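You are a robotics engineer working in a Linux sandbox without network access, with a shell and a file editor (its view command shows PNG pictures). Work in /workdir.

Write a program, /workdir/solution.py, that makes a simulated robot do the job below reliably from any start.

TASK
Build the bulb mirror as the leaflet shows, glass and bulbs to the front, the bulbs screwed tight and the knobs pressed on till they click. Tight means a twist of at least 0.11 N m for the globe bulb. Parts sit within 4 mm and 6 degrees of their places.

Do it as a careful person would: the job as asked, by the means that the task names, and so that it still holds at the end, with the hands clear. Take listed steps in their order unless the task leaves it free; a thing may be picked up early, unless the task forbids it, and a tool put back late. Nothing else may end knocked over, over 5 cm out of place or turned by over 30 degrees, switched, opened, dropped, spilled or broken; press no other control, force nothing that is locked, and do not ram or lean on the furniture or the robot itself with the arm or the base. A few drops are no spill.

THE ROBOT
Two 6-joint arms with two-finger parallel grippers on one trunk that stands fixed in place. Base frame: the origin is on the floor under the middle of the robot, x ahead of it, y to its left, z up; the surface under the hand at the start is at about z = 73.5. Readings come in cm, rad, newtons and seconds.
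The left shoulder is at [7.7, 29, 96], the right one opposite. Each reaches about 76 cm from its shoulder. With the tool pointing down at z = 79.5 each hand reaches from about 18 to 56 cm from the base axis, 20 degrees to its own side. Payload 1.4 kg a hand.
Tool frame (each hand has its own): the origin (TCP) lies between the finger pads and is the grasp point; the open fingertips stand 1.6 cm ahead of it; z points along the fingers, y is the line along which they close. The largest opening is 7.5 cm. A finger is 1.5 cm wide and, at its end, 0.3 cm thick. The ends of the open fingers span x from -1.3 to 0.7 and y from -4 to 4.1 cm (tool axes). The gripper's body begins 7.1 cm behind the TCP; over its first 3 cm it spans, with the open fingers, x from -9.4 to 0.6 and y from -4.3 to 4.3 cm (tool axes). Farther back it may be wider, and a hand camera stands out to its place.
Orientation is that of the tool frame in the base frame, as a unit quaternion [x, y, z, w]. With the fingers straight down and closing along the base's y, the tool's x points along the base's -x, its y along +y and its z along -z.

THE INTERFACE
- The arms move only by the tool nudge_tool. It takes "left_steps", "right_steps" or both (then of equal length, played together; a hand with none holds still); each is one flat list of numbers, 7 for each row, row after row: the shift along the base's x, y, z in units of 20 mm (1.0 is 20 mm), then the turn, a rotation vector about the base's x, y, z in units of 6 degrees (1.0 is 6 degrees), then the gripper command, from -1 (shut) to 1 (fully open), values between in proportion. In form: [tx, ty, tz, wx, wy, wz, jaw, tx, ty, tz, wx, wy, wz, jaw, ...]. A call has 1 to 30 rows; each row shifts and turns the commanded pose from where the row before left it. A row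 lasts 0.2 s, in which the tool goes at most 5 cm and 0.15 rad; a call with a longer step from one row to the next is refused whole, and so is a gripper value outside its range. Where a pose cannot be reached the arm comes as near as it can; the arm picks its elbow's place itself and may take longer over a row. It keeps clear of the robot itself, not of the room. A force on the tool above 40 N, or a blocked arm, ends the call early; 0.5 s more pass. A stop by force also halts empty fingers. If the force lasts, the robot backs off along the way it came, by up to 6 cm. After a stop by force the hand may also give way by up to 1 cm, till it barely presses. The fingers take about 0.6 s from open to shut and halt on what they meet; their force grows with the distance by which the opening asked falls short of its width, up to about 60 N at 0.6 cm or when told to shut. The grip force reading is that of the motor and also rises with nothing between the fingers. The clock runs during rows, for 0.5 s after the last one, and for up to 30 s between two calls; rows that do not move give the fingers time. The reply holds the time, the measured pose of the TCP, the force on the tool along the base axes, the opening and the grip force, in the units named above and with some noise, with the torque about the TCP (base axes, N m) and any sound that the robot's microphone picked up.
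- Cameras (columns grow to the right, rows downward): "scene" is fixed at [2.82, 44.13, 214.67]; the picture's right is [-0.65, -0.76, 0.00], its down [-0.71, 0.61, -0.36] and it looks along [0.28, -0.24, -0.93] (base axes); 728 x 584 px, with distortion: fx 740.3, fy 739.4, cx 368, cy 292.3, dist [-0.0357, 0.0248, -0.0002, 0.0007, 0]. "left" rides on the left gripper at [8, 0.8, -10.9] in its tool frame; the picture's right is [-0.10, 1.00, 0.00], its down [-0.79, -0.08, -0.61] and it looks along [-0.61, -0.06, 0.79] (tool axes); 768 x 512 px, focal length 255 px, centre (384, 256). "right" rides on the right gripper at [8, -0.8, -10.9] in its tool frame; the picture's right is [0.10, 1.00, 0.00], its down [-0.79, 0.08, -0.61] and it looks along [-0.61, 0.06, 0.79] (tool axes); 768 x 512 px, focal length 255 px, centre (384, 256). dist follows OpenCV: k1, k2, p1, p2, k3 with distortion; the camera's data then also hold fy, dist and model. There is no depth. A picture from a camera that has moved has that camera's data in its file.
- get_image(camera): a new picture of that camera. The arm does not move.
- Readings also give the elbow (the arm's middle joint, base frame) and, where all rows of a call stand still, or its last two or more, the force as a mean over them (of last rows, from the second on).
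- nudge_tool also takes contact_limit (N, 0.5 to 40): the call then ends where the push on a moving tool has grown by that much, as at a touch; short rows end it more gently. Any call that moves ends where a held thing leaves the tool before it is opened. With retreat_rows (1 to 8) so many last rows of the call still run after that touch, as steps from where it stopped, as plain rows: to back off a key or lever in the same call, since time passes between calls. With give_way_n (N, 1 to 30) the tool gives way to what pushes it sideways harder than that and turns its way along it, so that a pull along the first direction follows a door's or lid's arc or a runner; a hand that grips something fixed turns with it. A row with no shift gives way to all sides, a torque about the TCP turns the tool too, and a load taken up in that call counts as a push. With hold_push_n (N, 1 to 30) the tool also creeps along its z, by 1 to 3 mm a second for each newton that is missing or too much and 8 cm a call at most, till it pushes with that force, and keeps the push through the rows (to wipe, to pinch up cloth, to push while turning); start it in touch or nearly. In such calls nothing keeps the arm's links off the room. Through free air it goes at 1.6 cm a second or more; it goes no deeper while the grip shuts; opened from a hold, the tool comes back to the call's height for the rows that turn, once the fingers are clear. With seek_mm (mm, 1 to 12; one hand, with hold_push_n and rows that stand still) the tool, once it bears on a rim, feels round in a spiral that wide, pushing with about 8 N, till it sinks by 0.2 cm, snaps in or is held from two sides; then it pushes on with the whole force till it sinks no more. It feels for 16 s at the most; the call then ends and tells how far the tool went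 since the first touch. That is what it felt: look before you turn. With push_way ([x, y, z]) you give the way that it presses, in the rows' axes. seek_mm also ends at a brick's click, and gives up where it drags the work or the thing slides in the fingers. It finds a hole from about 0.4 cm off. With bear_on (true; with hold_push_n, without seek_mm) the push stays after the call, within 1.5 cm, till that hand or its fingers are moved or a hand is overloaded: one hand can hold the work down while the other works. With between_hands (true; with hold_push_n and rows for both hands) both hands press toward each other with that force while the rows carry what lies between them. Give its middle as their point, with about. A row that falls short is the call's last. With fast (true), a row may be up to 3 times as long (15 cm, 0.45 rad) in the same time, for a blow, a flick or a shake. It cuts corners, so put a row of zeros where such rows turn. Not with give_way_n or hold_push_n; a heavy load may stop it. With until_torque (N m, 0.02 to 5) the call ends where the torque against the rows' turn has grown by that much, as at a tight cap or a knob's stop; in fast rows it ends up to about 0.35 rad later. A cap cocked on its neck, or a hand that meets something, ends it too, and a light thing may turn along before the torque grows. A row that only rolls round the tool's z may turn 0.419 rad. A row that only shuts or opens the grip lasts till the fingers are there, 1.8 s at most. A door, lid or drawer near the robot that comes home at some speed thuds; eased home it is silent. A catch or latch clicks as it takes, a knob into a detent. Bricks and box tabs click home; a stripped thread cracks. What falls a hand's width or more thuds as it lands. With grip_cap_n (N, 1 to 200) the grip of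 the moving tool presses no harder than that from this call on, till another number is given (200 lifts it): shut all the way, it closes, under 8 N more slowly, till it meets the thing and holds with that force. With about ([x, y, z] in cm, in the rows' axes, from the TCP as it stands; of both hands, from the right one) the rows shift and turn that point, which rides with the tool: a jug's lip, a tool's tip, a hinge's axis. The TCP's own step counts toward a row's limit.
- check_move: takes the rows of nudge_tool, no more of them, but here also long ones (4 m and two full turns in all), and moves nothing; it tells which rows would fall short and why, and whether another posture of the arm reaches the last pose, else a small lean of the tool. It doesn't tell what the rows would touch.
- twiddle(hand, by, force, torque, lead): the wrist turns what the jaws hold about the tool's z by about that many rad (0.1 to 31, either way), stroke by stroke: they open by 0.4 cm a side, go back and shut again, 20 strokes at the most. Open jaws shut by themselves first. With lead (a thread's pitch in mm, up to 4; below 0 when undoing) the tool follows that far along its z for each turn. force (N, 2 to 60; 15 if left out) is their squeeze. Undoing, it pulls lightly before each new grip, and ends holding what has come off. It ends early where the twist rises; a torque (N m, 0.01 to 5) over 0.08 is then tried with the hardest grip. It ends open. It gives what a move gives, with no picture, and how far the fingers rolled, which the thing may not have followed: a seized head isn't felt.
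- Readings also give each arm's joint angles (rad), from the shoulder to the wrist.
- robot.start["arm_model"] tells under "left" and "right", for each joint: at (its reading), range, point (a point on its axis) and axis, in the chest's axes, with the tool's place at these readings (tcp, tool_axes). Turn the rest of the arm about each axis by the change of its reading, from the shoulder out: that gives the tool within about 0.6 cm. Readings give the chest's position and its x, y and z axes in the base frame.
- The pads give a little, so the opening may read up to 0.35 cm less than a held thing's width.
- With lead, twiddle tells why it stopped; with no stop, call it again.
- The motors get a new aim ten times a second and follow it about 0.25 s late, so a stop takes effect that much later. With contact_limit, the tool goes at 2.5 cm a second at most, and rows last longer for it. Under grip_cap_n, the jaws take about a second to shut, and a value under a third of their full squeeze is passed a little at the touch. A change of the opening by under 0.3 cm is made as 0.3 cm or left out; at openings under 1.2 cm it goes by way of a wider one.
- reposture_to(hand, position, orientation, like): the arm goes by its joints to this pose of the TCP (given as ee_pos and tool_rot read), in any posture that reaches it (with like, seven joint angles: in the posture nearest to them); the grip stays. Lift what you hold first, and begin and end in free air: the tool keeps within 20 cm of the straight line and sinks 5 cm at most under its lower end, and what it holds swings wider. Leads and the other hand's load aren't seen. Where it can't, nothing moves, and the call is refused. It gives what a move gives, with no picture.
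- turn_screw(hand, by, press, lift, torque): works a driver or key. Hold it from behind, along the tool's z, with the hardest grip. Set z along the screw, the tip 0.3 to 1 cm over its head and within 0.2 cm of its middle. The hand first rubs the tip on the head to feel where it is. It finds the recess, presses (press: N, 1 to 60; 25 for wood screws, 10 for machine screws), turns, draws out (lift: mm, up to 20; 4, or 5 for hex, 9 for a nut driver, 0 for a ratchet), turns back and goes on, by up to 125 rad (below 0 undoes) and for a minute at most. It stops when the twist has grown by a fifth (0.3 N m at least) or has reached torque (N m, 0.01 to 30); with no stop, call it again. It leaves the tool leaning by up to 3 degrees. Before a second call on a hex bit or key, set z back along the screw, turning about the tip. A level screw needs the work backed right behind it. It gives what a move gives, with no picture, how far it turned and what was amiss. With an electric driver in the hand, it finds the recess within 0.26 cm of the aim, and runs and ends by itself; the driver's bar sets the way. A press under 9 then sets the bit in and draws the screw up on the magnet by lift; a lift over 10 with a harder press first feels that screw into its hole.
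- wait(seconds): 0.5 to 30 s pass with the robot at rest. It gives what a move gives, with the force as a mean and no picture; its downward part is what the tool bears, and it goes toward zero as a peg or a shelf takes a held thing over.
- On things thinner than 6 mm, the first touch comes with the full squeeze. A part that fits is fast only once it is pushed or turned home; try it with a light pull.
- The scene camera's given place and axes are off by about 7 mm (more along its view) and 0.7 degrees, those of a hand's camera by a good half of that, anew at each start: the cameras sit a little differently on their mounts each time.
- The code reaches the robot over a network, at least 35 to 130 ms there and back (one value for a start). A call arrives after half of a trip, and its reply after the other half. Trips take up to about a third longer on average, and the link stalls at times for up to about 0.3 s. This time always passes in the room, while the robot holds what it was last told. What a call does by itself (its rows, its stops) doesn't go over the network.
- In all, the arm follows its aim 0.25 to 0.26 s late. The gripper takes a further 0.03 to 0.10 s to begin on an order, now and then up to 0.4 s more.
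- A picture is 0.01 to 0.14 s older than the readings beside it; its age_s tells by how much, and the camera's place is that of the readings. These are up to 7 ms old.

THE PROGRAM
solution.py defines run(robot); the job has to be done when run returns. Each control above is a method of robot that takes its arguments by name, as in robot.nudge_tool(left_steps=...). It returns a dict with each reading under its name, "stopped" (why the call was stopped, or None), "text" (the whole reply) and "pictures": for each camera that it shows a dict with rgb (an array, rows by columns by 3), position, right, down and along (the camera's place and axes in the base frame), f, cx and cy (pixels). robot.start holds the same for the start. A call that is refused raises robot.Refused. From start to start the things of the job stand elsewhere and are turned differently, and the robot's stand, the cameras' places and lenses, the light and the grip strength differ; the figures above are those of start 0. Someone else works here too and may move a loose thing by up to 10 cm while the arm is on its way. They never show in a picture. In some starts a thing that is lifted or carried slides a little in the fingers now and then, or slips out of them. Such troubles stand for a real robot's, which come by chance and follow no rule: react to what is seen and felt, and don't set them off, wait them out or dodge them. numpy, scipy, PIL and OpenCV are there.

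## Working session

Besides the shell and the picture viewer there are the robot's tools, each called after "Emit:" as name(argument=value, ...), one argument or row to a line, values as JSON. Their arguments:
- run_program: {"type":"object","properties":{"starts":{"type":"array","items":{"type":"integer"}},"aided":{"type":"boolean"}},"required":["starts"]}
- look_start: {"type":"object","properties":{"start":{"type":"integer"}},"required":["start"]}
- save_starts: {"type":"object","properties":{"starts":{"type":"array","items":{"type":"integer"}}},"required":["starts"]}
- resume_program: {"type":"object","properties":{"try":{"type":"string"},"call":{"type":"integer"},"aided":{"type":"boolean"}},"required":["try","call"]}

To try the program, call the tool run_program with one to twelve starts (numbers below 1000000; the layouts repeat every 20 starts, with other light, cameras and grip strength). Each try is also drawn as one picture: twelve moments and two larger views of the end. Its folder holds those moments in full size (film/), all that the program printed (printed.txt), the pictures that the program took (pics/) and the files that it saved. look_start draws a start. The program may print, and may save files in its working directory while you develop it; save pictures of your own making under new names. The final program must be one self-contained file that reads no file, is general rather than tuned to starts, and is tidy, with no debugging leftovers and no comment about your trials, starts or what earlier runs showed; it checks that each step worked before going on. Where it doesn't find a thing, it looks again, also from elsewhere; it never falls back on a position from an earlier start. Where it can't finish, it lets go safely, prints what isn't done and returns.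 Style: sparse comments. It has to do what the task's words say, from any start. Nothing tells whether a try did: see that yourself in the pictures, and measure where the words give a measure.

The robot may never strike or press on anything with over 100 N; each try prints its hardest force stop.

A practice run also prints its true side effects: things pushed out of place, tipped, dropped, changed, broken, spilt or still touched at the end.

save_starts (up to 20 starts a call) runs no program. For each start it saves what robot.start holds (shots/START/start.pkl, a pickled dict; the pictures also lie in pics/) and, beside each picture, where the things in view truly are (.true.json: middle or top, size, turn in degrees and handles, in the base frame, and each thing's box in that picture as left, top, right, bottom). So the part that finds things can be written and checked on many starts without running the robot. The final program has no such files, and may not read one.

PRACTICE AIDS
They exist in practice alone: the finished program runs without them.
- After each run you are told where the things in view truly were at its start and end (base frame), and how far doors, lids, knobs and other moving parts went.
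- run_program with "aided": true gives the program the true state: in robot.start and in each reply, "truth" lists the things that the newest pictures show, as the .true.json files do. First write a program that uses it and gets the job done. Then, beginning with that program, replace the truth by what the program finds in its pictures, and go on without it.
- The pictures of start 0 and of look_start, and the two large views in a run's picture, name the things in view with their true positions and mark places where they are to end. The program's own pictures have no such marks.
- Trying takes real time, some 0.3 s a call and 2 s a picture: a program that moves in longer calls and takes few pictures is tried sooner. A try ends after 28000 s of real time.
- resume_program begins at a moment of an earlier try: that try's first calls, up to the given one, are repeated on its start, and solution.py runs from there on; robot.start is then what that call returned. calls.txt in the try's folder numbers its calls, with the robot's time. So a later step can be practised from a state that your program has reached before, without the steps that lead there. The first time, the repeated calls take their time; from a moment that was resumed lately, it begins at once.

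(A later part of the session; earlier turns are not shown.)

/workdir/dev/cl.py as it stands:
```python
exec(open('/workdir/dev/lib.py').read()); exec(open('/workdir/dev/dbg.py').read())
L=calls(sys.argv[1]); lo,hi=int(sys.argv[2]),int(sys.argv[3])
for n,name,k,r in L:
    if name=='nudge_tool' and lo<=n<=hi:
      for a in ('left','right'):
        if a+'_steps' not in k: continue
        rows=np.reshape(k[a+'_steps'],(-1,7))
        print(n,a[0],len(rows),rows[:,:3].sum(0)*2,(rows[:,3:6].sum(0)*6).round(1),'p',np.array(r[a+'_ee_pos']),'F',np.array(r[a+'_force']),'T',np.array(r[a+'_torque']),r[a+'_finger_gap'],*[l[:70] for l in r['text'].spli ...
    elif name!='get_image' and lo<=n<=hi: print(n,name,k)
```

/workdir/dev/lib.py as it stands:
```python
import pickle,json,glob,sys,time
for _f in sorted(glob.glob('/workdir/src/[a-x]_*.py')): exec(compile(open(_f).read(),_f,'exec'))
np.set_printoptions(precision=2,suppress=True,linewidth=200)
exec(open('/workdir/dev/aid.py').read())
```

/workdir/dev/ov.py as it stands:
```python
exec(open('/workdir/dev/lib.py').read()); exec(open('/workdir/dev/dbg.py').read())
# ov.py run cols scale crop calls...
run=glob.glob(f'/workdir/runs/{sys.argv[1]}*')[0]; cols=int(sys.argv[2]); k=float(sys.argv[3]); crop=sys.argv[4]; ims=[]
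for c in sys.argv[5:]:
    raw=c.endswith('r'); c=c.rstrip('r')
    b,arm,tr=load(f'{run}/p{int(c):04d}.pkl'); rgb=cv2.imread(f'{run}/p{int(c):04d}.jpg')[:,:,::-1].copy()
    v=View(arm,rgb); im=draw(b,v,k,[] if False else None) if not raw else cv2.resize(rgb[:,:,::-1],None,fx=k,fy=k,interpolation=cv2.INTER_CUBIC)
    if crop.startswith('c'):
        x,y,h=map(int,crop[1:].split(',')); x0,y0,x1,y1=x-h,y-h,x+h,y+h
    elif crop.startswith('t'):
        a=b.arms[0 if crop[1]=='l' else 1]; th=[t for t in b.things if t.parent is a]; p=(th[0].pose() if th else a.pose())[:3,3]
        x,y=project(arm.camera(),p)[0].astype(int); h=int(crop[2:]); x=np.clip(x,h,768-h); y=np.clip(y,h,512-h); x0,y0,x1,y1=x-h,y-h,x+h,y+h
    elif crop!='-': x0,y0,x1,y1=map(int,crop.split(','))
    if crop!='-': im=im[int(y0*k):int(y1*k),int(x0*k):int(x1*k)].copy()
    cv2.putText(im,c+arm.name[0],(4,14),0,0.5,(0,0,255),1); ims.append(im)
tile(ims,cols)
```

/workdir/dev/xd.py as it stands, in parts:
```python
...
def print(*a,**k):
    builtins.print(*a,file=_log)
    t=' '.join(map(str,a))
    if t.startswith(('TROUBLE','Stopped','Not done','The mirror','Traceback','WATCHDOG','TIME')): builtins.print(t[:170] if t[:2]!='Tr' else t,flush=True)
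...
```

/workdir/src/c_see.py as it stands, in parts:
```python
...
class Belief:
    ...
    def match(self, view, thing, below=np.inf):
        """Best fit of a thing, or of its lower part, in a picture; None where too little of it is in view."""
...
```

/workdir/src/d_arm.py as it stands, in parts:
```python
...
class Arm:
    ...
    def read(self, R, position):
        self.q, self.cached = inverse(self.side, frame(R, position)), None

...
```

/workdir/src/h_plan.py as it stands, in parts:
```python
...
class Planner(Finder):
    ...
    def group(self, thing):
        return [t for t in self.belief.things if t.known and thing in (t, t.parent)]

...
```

View /workdir/runs/029_start88/film.png

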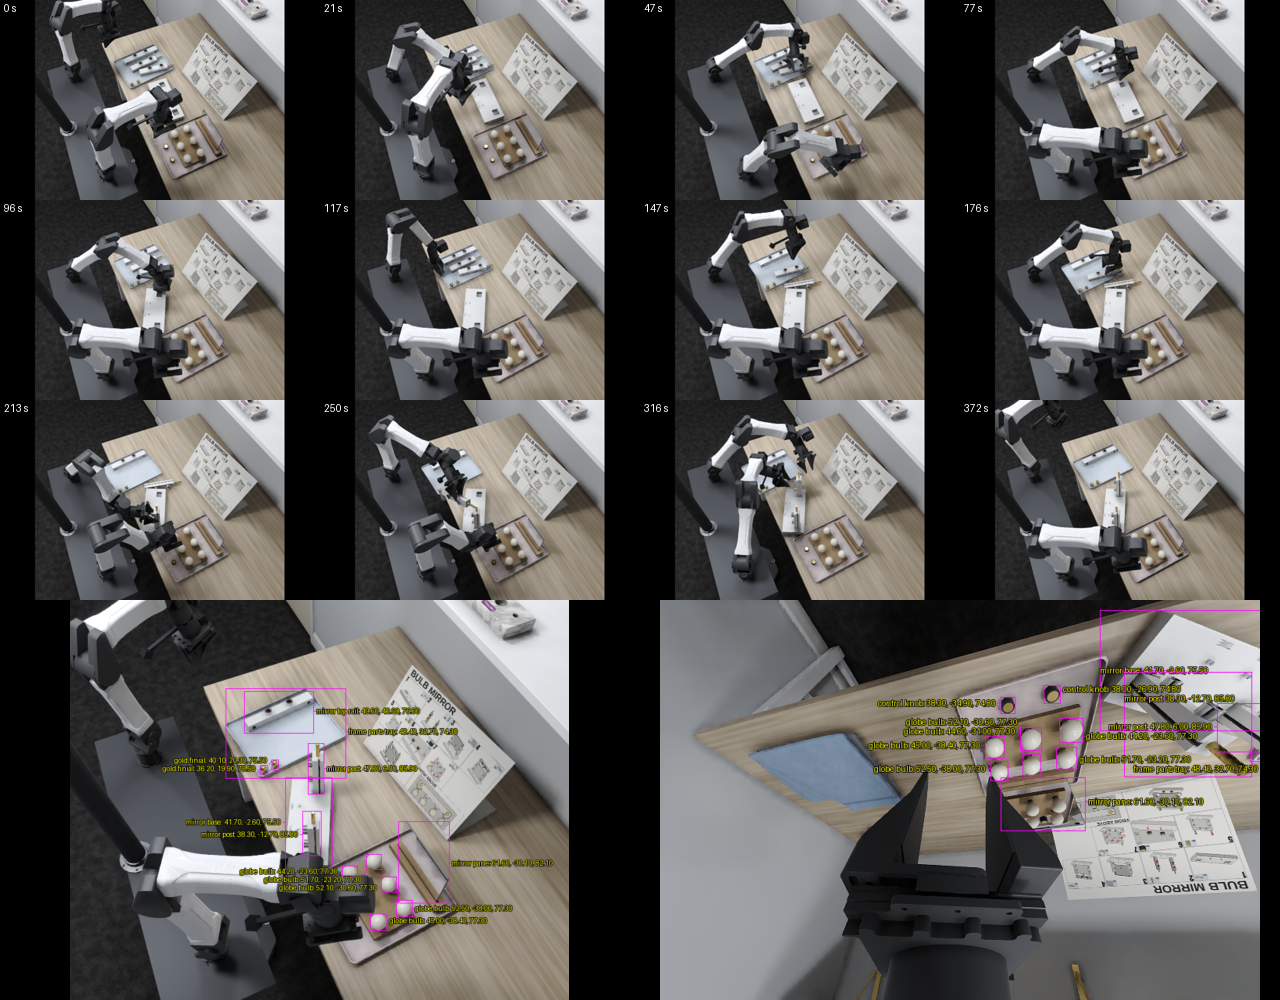

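```bash
cd /workdir; python3 dev/ov.py 029_start94 3 0.8 - 144 146 147 171 173 198 2>&1 | tail -3; python3 dev/cl.py 029_start94 148 170 | cut -c1-200
```

```text
148 r 3 [-0.08  0.02 -0.34] [-0.4 -0.1  1.5] p [ 35.14 -12.22 104.82] F [1.6 1.9 0.6] T [-0.02  0.08 -0.01] 0.35 
149 r 2 [-0.    0.15 -0.09] [ 0.1 -0.2  0.2] p [ 35.03 -12.01 104.7 ] F [2.5 0.6 0.2] T [-0.02  0.06 -0.01] 0.35 
150 r 3 [-0.29 -0.01 -0.13] [ 0.2  2.1 -0. ] p [ 35.09 -12.12 104.79] F [-1.2 -0.4 -2.5] T [-0.06 -0.04  0.01] 0.35 
151 r 3 [ 0.35  0.18 -0.28] [ 0.6 -0.9 -0. ] p [ 35.19 -11.98 104.44] F [ 1.2  1.  -0.4] T [-0.02  0.   -0.05] 0.35 
152 r 4 [-0.02 -0.16 -0.26] [ 0.1 -0.2 -0.2] p [ 35.49 -11.93 104.28] F [-0.1  2.2  2.5] T [ 0.12 -0.13 -0.01] 0.35 
153 r 3 [-0.69 -0.43 -0.34] [-1.1  1.8 -0. ] p [ 35.49 -11.94 104.18] F [0.3 0.3 4.6] T [ 0.18 -0.4  -0.02] 0.35 
154 r 18 [0.36 0.35 0.05] [ 0.3 -0.4 -0.3] p [ 35.48 -11.9  104.17] F [0.8 0.2 0.5] T [ 0.1  -0.14 -0.01] 0.35 
155 r 3 [0.56 0.03 0.22] [ 0.  -1.6 -0.3] p [ 35.55 -11.96 104.21] F [1.4 0.  0.4] T [ 0.05 -0.02  0.02] 0.35 
156 r 4 [-0.47 -0.14 -0.28] [-0.6  0.1  1.8] p [ 35.43 -11.99 104.09] F [1.4 0.8 1.4] T [ 0.09 -0.15 -0.04] 0.35 
157 r 3 [-0.78 -0.04 -0.43] [-0.2  2.3  0.4] p [ 35.34 -11.92 103.99] F [-0.5 -0.7  5.1] T [ 0.19 -0.47 -0.07] 0.35 
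158 r 18 [0.32 0.15 0.13] [ 0.4 -0.3 -0.6] p [ 35.22 -11.95 103.92] F [-2.1 -0.3 -0.3] T [ 0.1  -0.18  0.04] 0.35 
159 r 3 [-0.81 -0.27 -0.05] [-0.5  1.8  0.3] p [ 35.15 -11.95 103.9 ] F [ 0.1 -0.2  1. ] T [ 0.17 -0.4  -0.01] 0.35 
160 r 4 [ 0.26  0.18 -0.19] [ 0.7 -1.   0. ] p [ 35.07 -11.92 103.79] F [0.5 0.4 5.1] T [ 0.2  -0.48 -0.04] 0.35 
161 r 18 [0.83 0.35 0.09] [ 0.6 -1.3  0.6] p [ 35.32 -12.09 103.59] F [-1.3 -2.3 -0.5] T [ 0.   -0.21 -0.03] 0.35 
162 r 4 [-0.45 -1.23 -0.12] [-3.4  0.7  0.5] p [ 35.42 -12.38 103.59] F [-0.9 -0.4  2. ] T [ 0.22 -0.4   0.02] 0.35 
163 r 4 [-0.12  0.83 -0.14] [ 2.7  0.2 -0.5] p [ 35.23 -12.14 103.54] F [-0.3 -0.5  2.3] T [ 0.12 -0.37 -0.03] 0.35 
164 r 3 [-0.09  0.18 -0.35] [0.4 0.5 0.2] p [ 35.23 -12.02 103.28] F [-1.1 -1.1  6.5] T [ 0.19 -0.63  0.02] 0.35 
165 r 18 [ 0.33 -0.05  0.34] [-0.1 -1.1  1.2] p [ 35.23 -12.26 103.4 ] F [0.1 0.9 0.6] T [ 0.06 -0.19  0.01] 0.35 
166 r 3 [0.34 0.34 0.19] [ 0.9 -0.9  0.1] p [ 35.19 -11.96 103.46] F [-1.1 -1.5 -3.4] T [-0.02  0.01  0.02] 0.35 
167 r 8 [-0.11 -0.01 -2.62] [ 0.2  0.1 -0.6] p [ 34.23 -12.47 101.13] F [-3.7 -2.7  8. ] T [ 0.19 -0.58 -0.05] 0.35 
168 r 18 [0.85 0.11 0.13] [ 0.  -1.9  0.9] p [ 36.01 -11.83 101.15] F [-1.8 -1.5  0.8] T [ 0.02 -0.19 -0.01] 0.35 
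169 r 3 [-0.49 -0.95  0.02] [-2.5  0.6  0.4] p [ 35.8  -12.06 101.16] F [-0.2  0.9  3.3] T [ 0.16 -0.26 -0.02] 0.35 
170 r 2 [0. 0. 0.] [0. 0. 0.] p [ 35.79 -12.06 101.15] F [0.1 0.3 3.4] T [ 0.14 -0.26 -0.02] 0.35 
```

View /workdir/v/a.png

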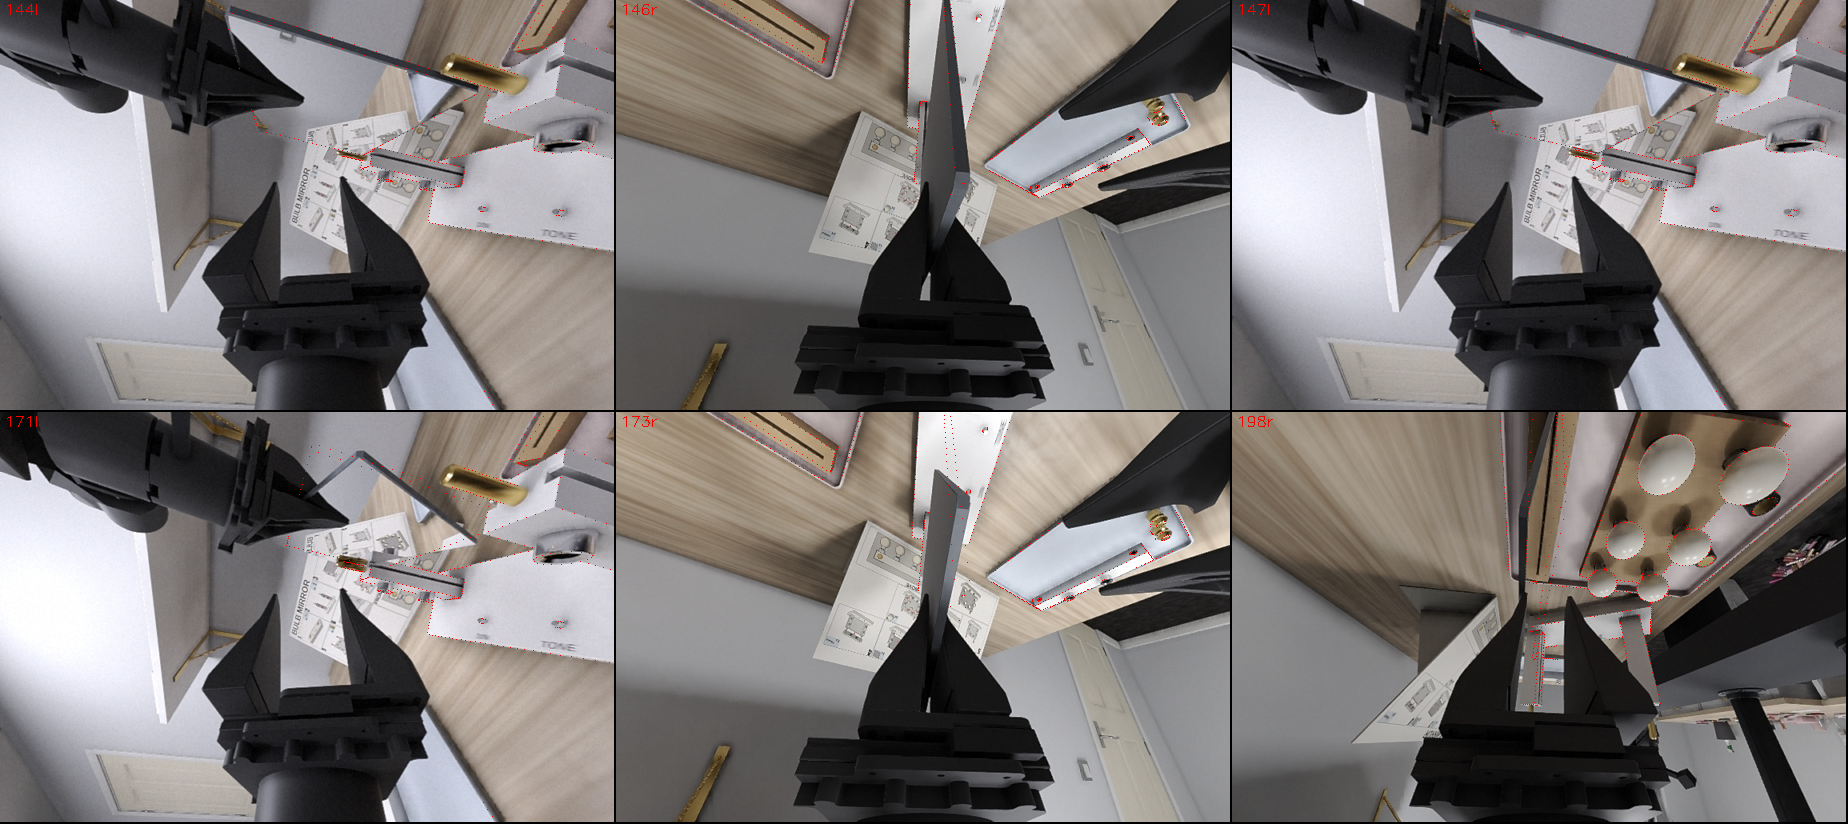

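```bash
cd /workdir; cat > dev/pn.py <<'EOF'
import glob,re,sys
kind=sys.argv[1]
for f in sorted(glob.glob('/workdir/runs/02[3-9]*/log.txt')+glob.glob('/workdir/runs/03*/log.txt')):
    L=open(f).read().split('\n'); on=False; out=[]
    for l in L:
        if l.startswith('SEAT'): on=kind in l; 
        if on:
            m=re.match(r'(press|wriggled|pressed) (\d+) d \[(.*?)\]',l)
            if m:
                z=float(m.group(3).split()[2])
                if m.group(1)=='press': out.append('%.1f(%.0f)'%(z,float(l.split()[-1])))
                else: out.append('W' if m.group(1)=='wriggled' else '=%.1f|'%z)
    if out: print(f.split('/')[3][4:],' '.join(out)[:230])
EOF
python3 dev/pn.py pane; grep -n "GROOVE\|PANE_" src/b_shape.py | head -20
```

```text
start60 15.8(-0) 15.6(-2) 15.3(-3) 14.9(-1) 12.4(1) 10.0(-0) 7.4(-1) 5.0(-0) 2.6(-0) 0.4(-1) 0.1(-1) -0.0(7) -0.0(10) =-0.0|
start62 15.8(1) 15.5(1) 15.1(1) 12.5(1) 10.2(-2) 7.8(0) 5.3(-0) 2.8(0) 0.5(1) 0.2(1) 0.1(10) =0.2|
start63 15.9(-1) 15.7(-2) 15.2(-1) 14.9(-1) 12.4(-0) 9.8(-1) 7.5(-1) 5.1(-0) 2.6(-1) 0.4(-1) 0.1(-0) -0.0(3) -0.0(9) =-0.0|
start64 15.8(2) 15.6(3) 15.3(3) 14.9(4) 12.3(3) 10.0(3) 7.6(1) 5.1(3) 2.6(3) 0.6(2) 0.3(3) 0.1(6) -0.0(11) =0.1|
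start65 16.0(0) 15.6(-1) 15.2(-1) 15.1(-1) 14.5(-0) 11.9(-1) 9.5(1) 7.1(-0) 4.5(-0) 2.2(0) 0.4(-2) 0.2(-1) 0.0(3) -0.0(12) =0.1|
start67 15.9(2) 15.5(1) 15.2(1) 14.8(1) 12.3(2) 9.8(2) 7.6(1) 4.9(1) 2.4(2) 0.6(2) 0.2(2) -0.0(5) -0.1(9) =-0.1|
start69 16.0(-2) 15.6(-1) 15.2(-1) 14.9(-1) 12.4(-1) 9.8(-1) 7.3(-1) 4.8(-1) 2.5(-0) 0.5(-2) 0.3(-1) 0.2(0) -0.1(5) -0.1(4) -0.2(9) =-0.2|
start70 16.0(2) 15.8(3) 15.4(2) 15.1(2) 12.6(2) 10.1(2) 7.6(2) 5.2(1) 2.8(2) 0.5(2) 0.2(3) 0.1(5) 0.1(6) 0.1(9) =0.2|
start72 16.2(-1) 15.6(0) 15.2(0) 14.9(-0) 12.4(-1) 10.0(-2) 7.5(-0) 4.8(-1) 2.5(-1) 0.5(0) 0.1(-2) -0.1(5) -0.1(9) =0.1|
start73 16.0(-0) 15.7(-1) 15.5(-1) 15.1(0) 14.7(0) 12.2(-0) 9.7(-1) 7.3(0) 4.7(0) 2.3(0) 0.5(-0) 0.3(0) 0.1(3) 0.0(13) =0.2|
start76 15.9(0) 15.7(-0) 15.2(0) 15.1(0) 12.4(0) 9.9(-0) 7.4(0) 4.9(-1) 2.6(-0) 0.5(-0) 0.3(-1) 0.1(3) 0.0(5) -0.0(9) =0.1|
start85 15.9(-0) 15.6(-0) 15.3(-0) 14.9(0) 12.4(-0) 10.0(-0) 7.4(0) 5.0(0) 2.5(-1) 0.5(0) 0.2(-0) 0.1(7) W =0.1|
start87 16.1(0) 15.6(0) 15.3(-3) 15.0(0) 12.5(1) 10.0(0) 7.4(0) 5.0(1) 2.6(1) 0.5(-1) 0.2(-0) 0.0(4) -0.0(10) W =0.3|
start90 15.9(0) 15.6(0) 15.1(1) 14.9(0) 12.4(-0) 9.9(-0) 7.6(0) 5.1(-0) 2.7(0) 0.5(0) 0.2(-0) 0.0(6) W =0.0|
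start91 15.9(-0) 15.4(-1) 15.2(-1) 14.9(-2) 12.4(-1) 9.8(-1) 7.3(-2) 5.0(-0) 2.3(-1) 0.8(-1) 0.5(-1) 0.2(-1) 0.0(5) W =-0.0|
start94 16.0(1) 15.9(4) 15.8(6) W 15.7(2) 15.6(6) W 15.4(6) W 15.1(3) 14.9(8) W 12.6(9) W =12.8| 18.6(0) =18.6|
start95 15.9(-1) 15.5(-1) 15.3(-0) 14.9(-1) 12.4(-0) 9.9(-2) 7.5(0) 4.9(-1) 2.5(-1) 0.4(-0) 0.0(-0) -0.0(6) W =0.0|
start97 16.1(-1) 16.0(5) W 15.7(-3) 15.3(-1) 14.9(-0) 12.4(-1) 10.0(-0) 7.4(-1) 5.1(-1) 2.7(0) 0.6(-1) 0.2(-2) 0.1(3) 0.1(3) W =-0.1|
start98 16.0(-0) 15.9(3) 15.8(2) W 14.9(-1) 12.4(-1) 9.7(-0) 7.0(-1) 4.5(0) 2.4(12) W 1.8(23) W 1.7(23) W 1.6(21) W =1.7| 16.0(1) 15.7(0) 15.3(1) 15.2(1) 14.7(0) 12.1(-0) 9.6(1) 7.0(0) 4.8(-0) 2.3(1) 0.5(0) 0.1(1) 0.1(3) W =0.3|
start99 16.1(3) 15.9(-2) 15.8(2) 15.8(2) W 15.7(6) W 12.1(2) 9.5(1) 7.1(-0) 4.6(1) 2.0(1) 0.5(1) 0.0(6) W =-0.1|
97:POST_TOP, STUD_TOP, GROOVE_Y = 18.2, 23.1, 0.4
98:PANE_WIDTH, PANE_HEIGHT = 18.4, 15.9
105:PANE_SLOT = move(0, 11.5, 0.7)
144:    s.box((-PANE_WIDTH / 2, -0.2, 0), (PANE_WIDTH / 2, 0.2, PANE_HEIGHT), 0.7)
```

```bash
cd /workdir; sed -n 92,160p src/b_shape.py; for s in 97 98 99; do echo == $s; awk '/SEAT 2 pane/{on=1} /SEAT 3/{on=0} on' runs/029_start$s/log.txt | grep -E "^(seen|near|press|wriggled|pressed|left)" | cut -c1-135 | head -24; done
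```

```text
        return np.vstack(rows)


BASE_TOP, POCKET_X, POCKET_Y, POCKET_DEPTH = 2.97, 10.5, 2.2, 2.2
SHAFT_X, SHAFT_Y, SHAFT_TOP = 3.95, -3.0, 4.1
POST_TOP, STUD_TOP, GROOVE_Y = 18.2, 23.1, 0.4
PANE_WIDTH, PANE_HEIGHT = 18.4, 15.9
MOUTH, BULB_TIP, BULB_RADIUS = -2.8, 4.4, 2.0
SOCKETS = {'post': [move(0, MOUTH, z) @ rx(90) for z in (6.8, 14.4)],
           'rail': [move(x, MOUTH, 0) @ rx(90) for x in (-4, 4)]}
TRAY_FLOOR, RIM_TOP = 0.4, 1.6
NESTS = [move(x, y, 4.98) for y in (-5.5, 2.0) for x in (7.4, 0, -7.4)]
PIVOT = move(0, 0, -3.8)
PANE_SLOT = move(0, 11.5, 0.7)


def add_sockets(s, kind):
    for T in SOCKETS[kind]:
        s.ring(T, 1.13, (0, 1), (1, 0), 0.7)
        s.ring(T @ move(0, 0, -0.2), 0.68, weight=0.5, count=14)
        s.solid(T[:3, 3] - (1.1, 0, 1.1), T[:3, 3] + (1.1, 1.5, 1.1), 0.6)


def base_shape():
    s = Shape()
    s.box((-14.5, -6, 0), (14.5, 6, BASE_TOP))
    for sign in (-1, 1):
        s.outline(move(sign * POCKET_X, POCKET_Y, BASE_TOP - 0.14), 1.82, 1.52)
        s.cone(move(sign * SHAFT_X, SHAFT_Y, 0), 0.3, BASE_TOP, 0.3, SHAFT_TOP - 0.15, 0.3)
    return s.finish()


def post_shape():
    s = Shape()
    s.box((-1.8, -1.5, 0), (1.8, 1.5, POST_TOP))
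    s.cone(EYE, 0.46, POST_TOP, 0.46, STUD_TOP - 0.3)
    s.solid((-0.45, -0.45, POST_TOP), (0.45, 0.45, STUD_TOP), 0.3)
    add_sockets(s, 'post')
    return s.finish()


def rail_shape():
    s = Shape()
    s.box((-12.3, -1.5, -1.8), (12.3, 1.5, 1.8))
    add_sockets(s, 'rail')
    for x, flip in itertools.product((-POCKET_X, POCKET_X), (0, 180)):
        s.ring(move(x, 0, 0) @ rx(flip) @ move(0, 0, 1.65), 0.5, weight=0.5, count=12)
    return s.finish()


def pane_shape():
    s = Shape()
    s.box((-PANE_WIDTH / 2, -0.2, 0), (PANE_WIDTH / 2, 0.2, PANE_HEIGHT), 0.7)
    return s.finish()


def bulb_shape():
    s = Shape()
    s.balls.append(BULB_RADIUS)
    s.cone(EYE, 0.65, 0.3 - BULB_TIP, 0.65, -2.7, 1.5)
    s.cone(EYE, 0.68, -2.65, 1.0, -1.8)
    s.solid(-np.full(3, BULB_RADIUS), np.full(3, BULB_RADIUS), BULB_RADIUS)
    s.solid((-0.65, -0.65, -BULB_TIP), (0.65, 0.65, -1), 0.5)
    return s.finish()


def knob_shape():
    s = Shape()
    s.ring(move(0, 0, 1.82), 0.96)
== 97
seen 199 d [ 0.18 -0.13 16.95] [-0.4 -0.2 -0.1] sd [0.4 0.9 0.5] F [-2.36  1.23  0.  ] gap 0.35
seen 202 d [ 0.17 -0.13 17.  ] [-0.4 -0.  -0.2] sd [0.4 0.9 0.5] F [-1.23  0.59 -1.1 ] gap 0.35
near 206 d [ 0.25  0.29 15.96] [ 0.3 -0.5  0.2] sd [0.7 1.  0.7] F [-2.33  1.59 -0.1 ] gap 0.35
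near 207 d [-0.4   0.02 16.54] [ 0.5  0.4 -0.2] sd [0.8 1.1 0.9] F [ 0.87 -0.78 -2.8 ] gap 0.35
near 208 d [ 0.02 -0.53 16.09] [-0.4 -0.3  0.4] sd [0.8 1.1 0.8] F [ 0.69 -0.65 -2.8 ] gap 0.35
near 209 d [ 0.06 -0.08 16.5 ] [-0.4  0.2  0.2] sd [0.9 1.1 0.9] F [-2.04  0.83  0.3 ] gap 0.35
press 210 d [ 0.11  0.41 16.1 ] [ 0.2  0.  -0.6] sd [0.8 1.1 0.9] F [-1.48  1.48 -0.5 ] gap 0.35 -0.8
press 211 d [-0.14  0.29 16.  ] [ 0.6  0.3 -0.3] sd [0.9 1.2 0.9] F [-1.96  1.1   5.6 ] gap 0.35 5.3
wriggled 213 d [-0.87  0.3  16.25] [0.7 1.4 0.6] sd [1.2 1.4 1.3] F [ 1.54 -0.54 -2.9 ] gap 0.35
press 214 d [ 0.23  0.02 15.73] [ 0.2 -0.7  0. ] sd [1.3 1.4 1.2] F [ 1.39 -1.75 -2.5 ] gap 0.35 -2.8
press 215 d [ 0.14 -0.17 15.32] [-0.  -0.4  0.2] sd [1.2 1.4 1.2] F [-0.65  0.79 -0.8 ] gap 0.35 -1.1
press 216 d [ 0.15 -0.16 14.95] [-0.1 -0.1  0.1] sd [1.2 1.4 1.2] F [-2.82  1.66 -0.2 ] gap 0.35 -0.5
press 217 d [-0.3  0.  12.4] [-0.3  0.3  0.2] sd [1.2 1.4 1.3] F [-1.92  1.46 -1.1 ] gap 0.35 -1.4
press 218 d [0.14 0.14 9.99] [ 0.   0.2 -0.2] sd [1.3 1.5 1.3] F [-2.06  1.5  -0.2 ] gap 0.35 -0.5
press 219 d [0.05 0.16 7.41] [ 0.3  0.1 -0.3] sd [1.4 1.5 1.3] F [-0.64  0.34 -0.6 ] gap 0.35 -0.9
press 220 d [-0.16 -0.01  5.13] [ 0.   0.1 -0.2] sd [1.4 1.5 1.4] F [-0.36  0.03 -1.  ] gap 0.35 -1.3
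press 221 d [-0.22  0.03  2.66] [0.1 0.4 0.4] sd [1.4 1.5 1.3] F [-1.17  0.28  0.7 ] gap 0.35 0.4
press 222 d [-0.2   0.12  0.56] [ 0.2  0.2 -0.1] sd [1.4 1.5 1.3] F [-0.22 -0.01 -0.6 ] gap 0.35 -0.9
press 223 d [-0.22  0.13  0.25] [ 0.2  0.3 -0.2] sd [1.4 1.5 1.3] F [ 0.91 -0.64 -1.3 ] gap 0.35 -1.6
press 224 d [-0.26  0.17  0.09] [ 0.3  0.6 -0.2] sd [1.4 1.5 1.3] F [-0.2  0.8  3.7] gap 0.35 3.4
press 225 d [-0.26  0.13  0.05] [ 0.2  0.4 -0.2] sd [1.5 1.5 1.3] F [ 2.7  -0.59  3.6 ] gap 0.35 3.3
wriggled 227 d [ 0.07 -0.23 -0.06] [-0.3 -0.2  0.4] sd [1.5 1.5 1.3] F [-0.8   1.27 -1.2 ] gap 0.35
pressed 229 d [-0.03 -0.17 -0.05] [-0.3 -0.2  0.6] sd [5.3 2.4 4.6] F [-0.78  0.6  -2.  ] gap 0.35
left 233 d [-0.02 -0.01  0.01] [-0.  -0.  -0.5] sd [0.4 0.6 1.8] F [-0.37  0.26 -1.2 ] gap 1.36 0.0
== 98
seen 217 d [-0.61  0.08 16.97] [0.3 0.8 0.1] sd [0.3 0.8 0.4] F [0.8  1.97 0.1 ] gap 0.35
seen 219 d [-0.63 -0.03 17.  ] [ 0.1  0.7 -0.1] sd [0.3 0.5 0.4] F [ 0.99  1.5  -0.9 ] gap 0.35
near 223 d [ 0.07 -0.04 16.18] [-0.2  0.   0.2] sd [0.6 0.6 0.4] F [1.08 1.45 0.2 ] gap 0.35
press 224 d [ 0.23 -0.27 15.98] [-0.3 -0.3 -0.3] sd [0.6 0.7 0.4] F [ 1.15  1.18 -0.1 ] gap 0.35 -0.3
press 225 d [ 0.38 -0.15 15.86] [-0.1 -0.8 -0.3] sd [0.7 0.8 0.4] F [0.76 0.71 3.  ] gap 0.35 2.8
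press 226 d [ 0.65 -0.06 15.79] [ 0.3 -1.2 -0.6] sd [0.7 0.9 0.5] F [-0.72 -0.04  2.2 ] gap 0.35 2.0
wriggled 228 d [-0.74 -0.15 15.38] [-0.7  1.3  0.4] sd [1.1 1.3 0.6] F [ 0.8  -0.81 -2.3 ] gap 0.35
press 229 d [-0.68  0.16 14.89] [-0.1  0.9  0.6] sd [1.  1.3 0.6] F [ 0.42  0.91 -0.7 ] gap 0.35 -0.9
press 230 d [-0.3  -0.15 12.36] [ 0.1  0.5 -0.1] sd [1.1 1.3 0.7] F [-0.55  1.83 -0.4 ] gap 0.35 -0.6
press 231 d [-0.37 -0.17  9.74] [-0.3  0.6  0.2] sd [1.1 1.3 0.7] F [ 0.16  2.45 -0.1 ] gap 0.35 -0.3
press 232 d [-0.54 -0.16  7.03] [-0.3  0.7  0.4] sd [1.1 1.3 0.7] F [-0.42  0.48 -1.  ] gap 0.35 -1.2
press 233 d [-0.52 -0.16  4.52] [-0.3  0.8  0.4] sd [1.1 1.3 0.7] F [-4.41 -0.2   0.4 ] gap 0.35 0.2
press 234 d [-0.04 -0.08  2.4 ] [-0.1 -0.2  0.5] sd [1.1 1.4 0.7] F [-8.2   0.04 11.7 ] gap 0.35 11.5
wriggled 236 d [-0.27 -0.1   2.38] [-0.4  0.4  0.4] sd [1.1 1.4 0.7] F [-0.77 -2.91 -7.9 ] gap 0.35
press 237 d [-0.12 -0.04  1.76] [-0.2 -0.5  0.6] sd [1.1 1.4 0.7] F [-11.53  -2.29  23.4 ] gap 0.35 23.2
wriggled 239 d [-0.32 -0.14  2.05] [0.3 0.4 0.4] sd [1.1 1.4 0.7] F [-1.13 -2.12 -9.1 ] gap 0.35
press 240 d [ 0.04 -0.07  1.71] [-0.  -0.8  0.3] sd [1.1 1.4 0.7] F [-12.59  -2.71  23.5 ] gap 0.35 23.3
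wriggled 242 d [-0.52 -0.03  1.94] [-0.1  0.7  0.8] sd [1.1 1.4 0.7] F [-0.74 -1.07 -2.8 ] gap 0.35
press 243 d [-0.32  0.12  1.58] [ 0.1 -0.4  0.8] sd [1.1 1.4 0.7] F [-10.84  -3.28  20.9 ] gap 0.35 20.7
wriggled 245 d [-0.72 -0.17  1.67] [-0.3  1.   0.6] sd [1.1 1.4 0.7] F [-1.33 -1.88 -1.  ] gap 0.35
pressed 247 d [-0.72 -0.1   1.66] [-0.4  1.   0.4] sd [5.7 2.3 3. ] F [-2.41 -1.14 -0.7 ] gap 0.35
seen 255 d [ 0.19  0.26 17.23] [ 0.1 -0.2 -0.4] sd [0.6 0.9 0.5] F [ 1.96  0.32 -0.2 ] gap 0.35
seen 257 d [ 1.45  0.26 17.24] [-0.2  0.1 -0. ] sd [0.6 1.  0.4] F [ 0.26  1.01 -0.2 ] gap 0.35
near 261 d [-0.03 -0.02 16.42] [-0.1  0.  -0.1] sd [0.7 0.8 0.4] F [ 0.18  1.65 -0.7 ] gap 0.35
== 99
seen 149 d [-0.05  0.36 17.12] [ 0.3  0.1 -0.5] sd [0.4 0.7 0.5] F [-1.5   0.49 -1.3 ] gap 0.35
seen 152 d [-0.13  0.32 17.17] [ 0.2  0.4 -0.9] sd [0.3 0.6 0.4] F [-1.06  0.58 -0.2 ] gap 0.35
near 156 d [-0.05 -0.07 16.53] [0.  0.1 0.2] sd [0.4 0.8 0.5] F [ 1.02  0.14 -3.2 ] gap 0.35
near 157 d [ 0.13 -0.05 16.21] [ 0.1 -0.3  0.3] sd [0.5 0.9 0.6] F [-2.16 -0.13  0.2 ] gap 0.35
near 158 d [ 0.09 -0.   16.19] [-0.3 -0.2 -0.2] sd [0.5 0.9 0.7] F [ 0.68 -0.74 -2.6 ] gap 0.35
press 159 d [-0.42  0.04 16.07] [-0.2  1.  -0.2] sd [0.6 1.  0.8] F [-2.08  0.43  1.7 ] gap 0.35 2.7
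press 160 d [-0.22  0.05 15.93] [-0.4  0.4 -0.2] sd [0.9 1.1 1. ] F [ 2.6   0.21 -3.2 ] gap 0.35 -2.2
press 161 d [-0.5  -0.11 15.82] [-0.4  0.8 -0.4] sd [0.7 1.  0.9] F [ 0.16 -0.38  0.6 ] gap 0.35 1.6
press 162 d [-0.48  0.1  15.79] [0.1 0.7 0. ] sd [0.9 1.  0.9] F [0.  0.  1.4] gap 0.35 2.4
wriggled 164 d [ 0.16 -0.26 15.75] [-0.1 -0.2  0. ] sd [1.2 1.4 1.4] F [ 2.54  0.29 -2.3 ] gap 0.35
press 165 d [-0.45 -0.05 15.68] [-0.3  0.7 -0.1] sd [1.2 1.4 1.3] F [-0.86  0.98  4.9 ] gap 0.35 5.9
wriggled 167 d [ 0.97  0.33 14.84] [ 0.1 -1.6 -0.7] sd [1.2 1.4 1.3] F [ 0.56 -0.08 -1.9 ] gap 0.35
press 168 d [ 0.43  0.21 12.05] [ 0.2 -1.  -0.5] sd [1.3 1.4 1.3] F [-1.68  0.73  0.6 ] gap 0.35 1.6
press 169 d [0.18 0.13 9.51] [ 0.3 -0.3 -0.5] sd [1.3 1.4 1.4] F [-1.76  0.17  0.  ] gap 0.35 1.0
press 170 d [0.11 0.23 7.1 ] [ 0.3 -0.1  0.2] sd [1.3 1.5 1.4] F [-0.96 -0.22 -1.2 ] gap 0.35 -0.2
press 171 d [0.07 0.01 4.63] [0.2 0.1 0.1] sd [1.3 1.4 1.4] F [0.36 1.02 0.1 ] gap 0.35 1.1
press 172 d [0.1  0.05 2.  ] [-0.  -0.1 -0.1] sd [1.4 1.4 1.4] F [1.76 0.33 0.3 ] gap 0.35 1.3
press 173 d [0.12 0.04 0.48] [-0.1 -0.4 -0.2] sd [1.4 1.4 1.4] F [ 0.42 -0.06  0.1 ] gap 0.35 1.1
press 174 d [ 0.08 -0.05  0.01] [-0.1 -0.2 -0.2] sd [1.4 1.4 1.4] F [-0.78  1.04  5.  ] gap 0.35 6.0
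wriggled 176 d [ 0.4   0.38 -0.05] [ 0.3 -0.5 -0.5] sd [1.5 1.4 1.4] F [ 0.7 -0.1 -0.3] gap 0.35
pressed 178 d [ 0.03  0.07 -0.14] [-0.3  0.1 -0.1] sd [1.2 0.6 1. ] F [ 0.76 -0.68 -0.2 ] gap 0.35
left 182 d [0.02 0.04 0.01] [ 0.  -0.   0.2] sd [0.4 0.6 1.8] F [-1.56 -0.43  0.5 ] gap 1.35 0.0
```

```bash
cd /workdir; awk '/SEAT 2 pane/{on=1} /SEAT 3/{on=0} on' runs/029_start98/log.txt | grep -E "look 2(2[0-9]|4[0-9]|5[0-9])|press 2(6|7)" | cut -c1-150 | head -30; python3 dev/ov.py 029_start98 2 0.9 - 222 247 249 252 2>&1 | tail -3
```

```text
  look 221 l ba0.90/1/1 po0.69/0/0 bu0.61/1/0 bu0.79/1/0 bu0.76/0/0 kn0.82/0/0 bu0.81/0/0 bu0.71/0/0 kn0.84/0/0 bu0.71/0/0 bu0.62/0/0 pa0.65/1/1
  look 222 r ba0.60/0/0 po0.60/1/0 po0.59/1/0 fr0.67/0/0 pa0.74/2/1
  look 247 r fr0.69/0/0 ba0.53/0/1 po0.52/2/0 po0.29/5/2 pa0.39/2/3
  look 249 l bu0.79/2/1 bu0.80/0/0 bu0.62/1/0 bu0.74/0/0 bu0.76/0/0 ba0.66/1/1 kn0.84/0/0 bu0.75/0/0 bu0.66/0/0 po0.53/3/1 pa0.69/1/10
  look 252 l bu0.61/1/1 po0.40/3/1 ba0.64/1/1 bu0.82/0/0 bu0.80/0/0 kn0.83/1/0 bu0.77/0/0 bu0.72/0/0 bu0.71/0/0 bu0.70/0/0 pa0.64/0/4
  look 255 r bu0.60/1/1 bu0.75/1/1 bu0.55/1/0 po0.36/2/1 bu0.67/0/0 bu0.73/0/0 bu0.67/1/0 bu0.67/0/0 po0.25/5/2 fr0.23/0/1 ba0.53/3/1 pa0.69/3/7
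  look 257 r po0.26/3/2 ba0.57/6/2 fr0.59/1/1 pa0.63/2/4
  look 259 l ba0.92/1/1 po0.58/2/0 bu0.62/1/0 bu0.81/0/0 bu0.74/0/0 bu0.76/0/0 kn0.82/1/0 bu0.75/0/0 kn0.80/0/0 bu0.74/0/0 bu0.66/0/0 pa0.60/1/1
press 262 d [-0.01 -0.07 16.  ] [-0.3 -0.  -0.3] sd [0.8 0.9 0.5] F [0.79 1.86 0.  ] gap 0.35 0.7
press 263 d [-0.02  0.1  15.66] [-0.  -0.2 -0.1] sd [0.9 1.  0.5] F [ 0.73  1.2  -0.5 ] gap 0.35 0.2
press 264 d [ 0.04 -0.02 15.28] [-0.1 -0.1  0.4] sd [0.9 1.1 0.5] F [ 0.63  1.61 -0.1 ] gap 0.35 0.6
press 265 d [-0.02  0.11 15.23] [0.2 0.  0.3] sd [0.9 1.1 0.5] F [0.31 2.04 0.4 ] gap 0.35 1.1
press 266 d [-0.05 -0.05 14.71] [ 0.1  0.3 -0.4] sd [0.9 1.1 0.6] F [ 0.77  1.64 -0.3 ] gap 0.35 0.4
press 267 d [-0.16  0.11 12.07] [ 0.2  0.3 -0. ] sd [1.1 1.3 0.6] F [ 1.14  1.29 -0.8 ] gap 0.35 -0.1
press 268 d [-0.05  0.05  9.63] [ 0.2  0.3 -0.1] sd [1.1 1.3 0.7] F [1.12 1.07 0.3 ] gap 0.35 1.0
press 269 d [ 0.12 -0.1   7.02] [ 0.2 -0.  -0.3] sd [1.2 1.4 0.7] F [-0.14  2.08 -0.2 ] gap 0.35 0.5
press 270 d [ 0.04 -0.03  4.76] [ 0.1 -0.2 -0.1] sd [1.2 1.4 0.7] F [ 0.46 -0.4  -0.8 ] gap 0.35 -0.1
press 271 d [ 0.05 -0.01  2.29] [-0.  -0.4  0.3] sd [1.2 1.4 0.7] F [-0.53  0.67  0.  ] gap 0.35 0.7
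press 272 d [0.03 0.01 0.45] [-0.5 -0.3  0.4] sd [1.2 1.4 0.7] F [-0.51  0.9  -0.3 ] gap 0.35 0.4
press 273 d [ 0.07 -0.03  0.14] [-0.3 -0.2  0.2] sd [1.2 1.4 0.7] F [-0.7   0.19  0.7 ] gap 0.35 1.4
press 274 d [ 0.14 -0.04  0.09] [-0.2 -0.1 -0. ] sd [1.2 1.4 0.7] F [-1.95 -1.27  2.1 ] gap 0.35 2.8
```

View /workdir/v/a.png

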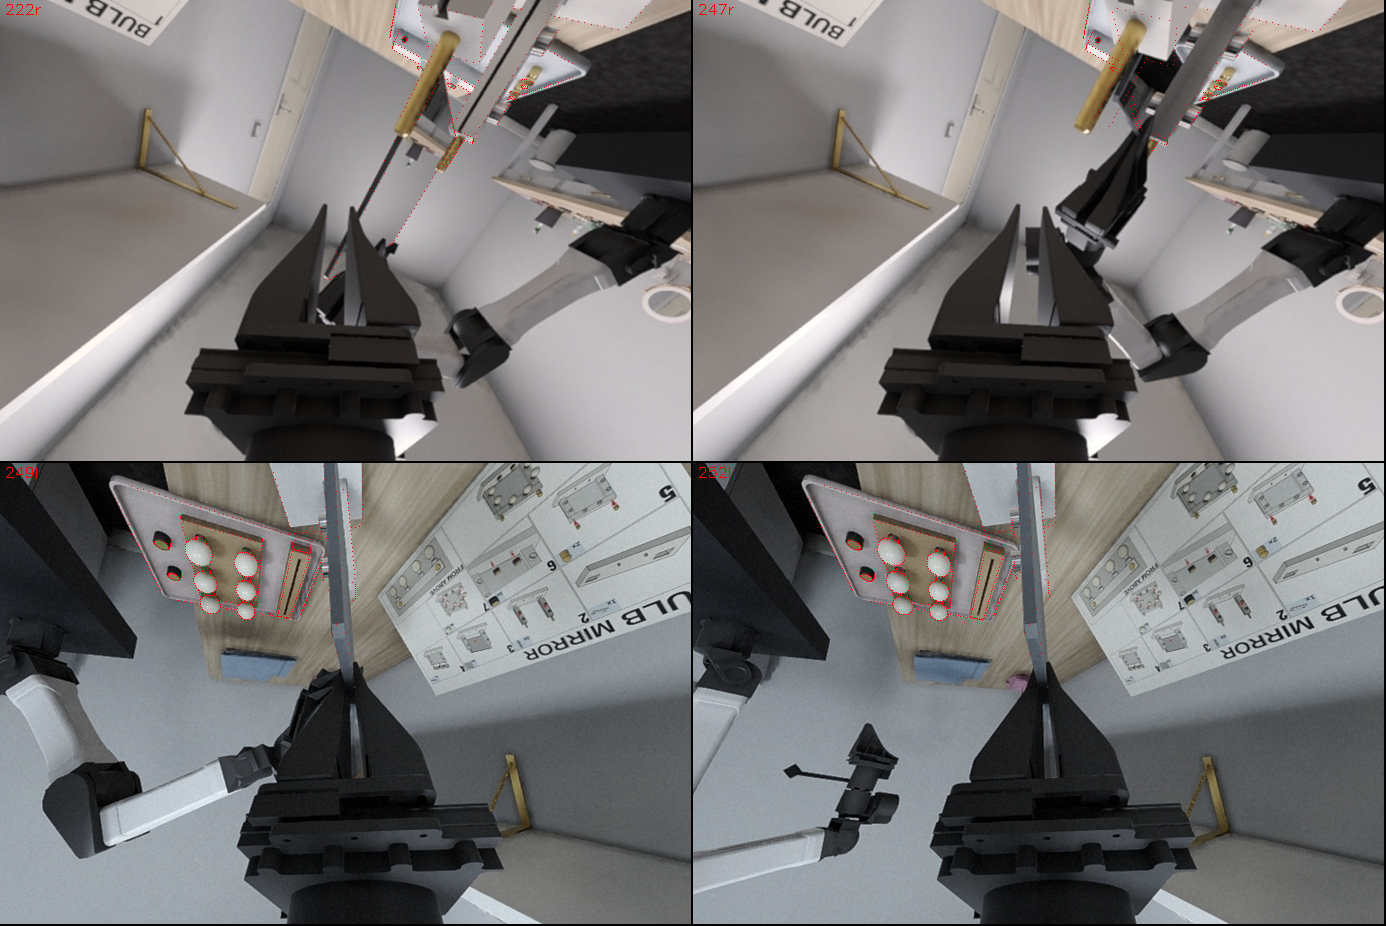

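```bash
cd /workdir; for s in 97 98; do echo == $s; n=$(grep -n "^TROUBLE.*bulb" runs/029_start$s/log.txt | head -1 | cut -d: -f1); sed -n "$((n-32)),$((n))p" runs/029_start$s/log.txt | grep -v "  look" | cut -c1-140 | tail -16; done; echo; cat runs/029_start{85,87,90,91,95,99,97,98}/log.txt | grep -E "^(started)" | awk '{gsub(/[\[\]]/," "); printf "%s ", $6}'; echo; cat runs/029_start{85,87,90,91,95,99,97,98}/log.txt | grep -E "^(first)" | sed -E 's/.*d \[([^]]*)\].*F \[([^]]*)\].* ([0-9.]+)$/\1 \2 \3/' | awk '{printf "%s/%s ", $3,$6}'
```

```text
== 97
grasp bulb 829 [-0.11 -0.09 -0.04] [-0.35 -0.11 -0.23]
checkpoint fetched 832 t 1506.3
cap 0.47 0.3 [  9.45  -0.79 -56.51]
cap 0.38 0.5 [  9.28   1.68 -56.51]
cap 0.54 0.5 [  9.69   0.71 -56.47]
seen 844 d [ 0.36 -0.3   2.51] [-2.  -3.6 -3. ] sd [0.3 0.9 2.6] F [ 0.6 -0.9  0.1] gap 3.83
near 848 d [0.02 0.   1.57] [-0.4 -0.2  0.4] sd [0.7 1.  0.7] F [ 0.1 -0.1  0. ] gap 3.83
checkpoint lined up 848 t 1540.2
press 849 d [-0.14  0.17  1.34] [ 0.2  0.  -0.2] sd [0.7 1.1 0.7] F [0.67 1.59 1.33] gap 3.83 1.3
press 850 d [-0.    0.01  0.91] [ 0.2 -0.2 -0.1] sd [0.7 1.1 0.7] F [1.08 1.09 0.83] gap 3.83 0.8
press 851 d [ 0.13 -0.25  0.64] [-0.  -0.1  0.6] sd [0.7 1.1 0.7] F [1.25 3.23 7.26] gap 3.83 7.3
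first 852 d [ 0.09 -0.5   0.56] [ -0.8  -0.4 -71.8] sd [1.2 1.1 0.8] F [-1.18 -2.9  -0.45] gap 3.83 72.4
started 855 d [ 0.02 -0.56  0.79] [  0.   -0.3 -72.4] sd [2.1 2.  0.8] F [-0.67 -2.28 -0.88] gap 3.83
plumb 0.36
released 859 d [0.01 0.01 0.51] [-0.   0.  -0.1] sd [0.8 0.8 2.2] F [-0.31 -0.21  0.49] gap 5.02 0.2
TROUBLE 864 Lost('the bulb is not where it was') clasp < screw_in < insert < fit < fill < <lambda>
== 98
checkpoint fetched 631 t 1074.8
cap 0.48 0.3 [ 19.23  -1.36 -53.95]
cap 0.72 0.2 [ 18.23  -1.59 -54.3 ]
cap 0.47 0.4 [ 18.57  -1.33 -54.19]
seen 645 d [-0.27 -0.04  2.56] [ 0.6 -0.2  1.1] sd [0.7 0.2 0.3] F [1.53 1.2  1.32] gap 3.83
near 649 d [0.09 0.07 1.68] [ 0.1 -0.   0. ] sd [0.5 0.4 0.2] F [1.58 1.3  0.88] gap 3.83
checkpoint lined up 649 t 1120.9
press 650 d [-0.1   0.05  1.26] [ 0.3 -0.1 -0.3] sd [0.6 0.5 0.3] F [1.61 0.6  2.32] gap 3.83 1.4
press 651 d [ 0.02 -0.04  0.9 ] [-0.3 -0.2 -0. ] sd [0.7 0.6 0.3] F [0.04 1.   0.5 ] gap 3.83 -0.4
press 652 d [ 0.01 -0.08  0.65] [-0.3 -0.1 -0.1] sd [0.7 0.6 0.4] F [0.72 2.7  4.48] gap 3.83 3.6
first 653 d [-0.16 -0.09  0.5 ] [  -0.7   -0.3 -105.1] sd [1.  1.4 0.6] F [0.8  1.2  1.92] gap 3.83 104.9
started 656 d [-0.12 -0.07  0.81] [  -2.4   -1.  -108.8] sd [1.8 0.5 0.3] F [ 0.18 -2.1  -1.78] gap 3.83
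released 659 d [-0.04  0.    0.51] [-0.  -0.1  0. ] sd [0.8 0.8 2.1] F [ 0.08 -0.1   1.36] gap 5.05 0.4
   !660  heard: thud
   !661  heard: thud
TROUBLE 664 Lost('the bulb is not where it was') clasp < screw_in < insert < fit < fill < <lambda>

0.46 0.47 0.19 0.45 0.36 0.47 0.5 0.45 0.86 0.59 0.45 0.42 0.47 0.53 0.56 0.39 0.43 0.43 0.41 0.54 0.41 0.38 0.46 0.42 0.41 0.61 0.42 0.41 0.43 0.46 0.41 0.51 0.45 0.43 0.41 0.37 0.15 0.49 0.39 0.35 0.79 0.4 0.38 0.81 0.53 0.5 0.42 0.43 0.43 
0.6/6.28 0.7/8.11 0.6/2.16 0.5/2.79 0.6/1.12 0.5/1.47 0.6/6.45 0.9/8.39 0.7/1.25 0.7/1.88 0.5/2.85 0.6/2.62 0.6/1.21 0.7/8.76 0.6/9.49 0.6/4. 0.6/2.3 0.6/0.79 0.5/1.46 0.7/7.81 0.6/8.18 0.6/5.07 0.6/3.47 0.6/1.05 0.5/0.54 0.7/0.2 0.8/8.57 0.7/1.84 0.6/2.72 0.7/1.44 0.6/1.52 0.7/4.17 0.7/-3.38 0.7/2.81 0.6/2.99 0.6/2.15 0.5/0.8 0.7/-3.66 0.6/7. 0.7/0.92 0.8/-0.45 0.5/3.6 0.6/0.5 0.6/1.92 0.6/-0.37 0.7/4.69 0.6/1.88 0.5/-1.82 0.5/2.14 
```

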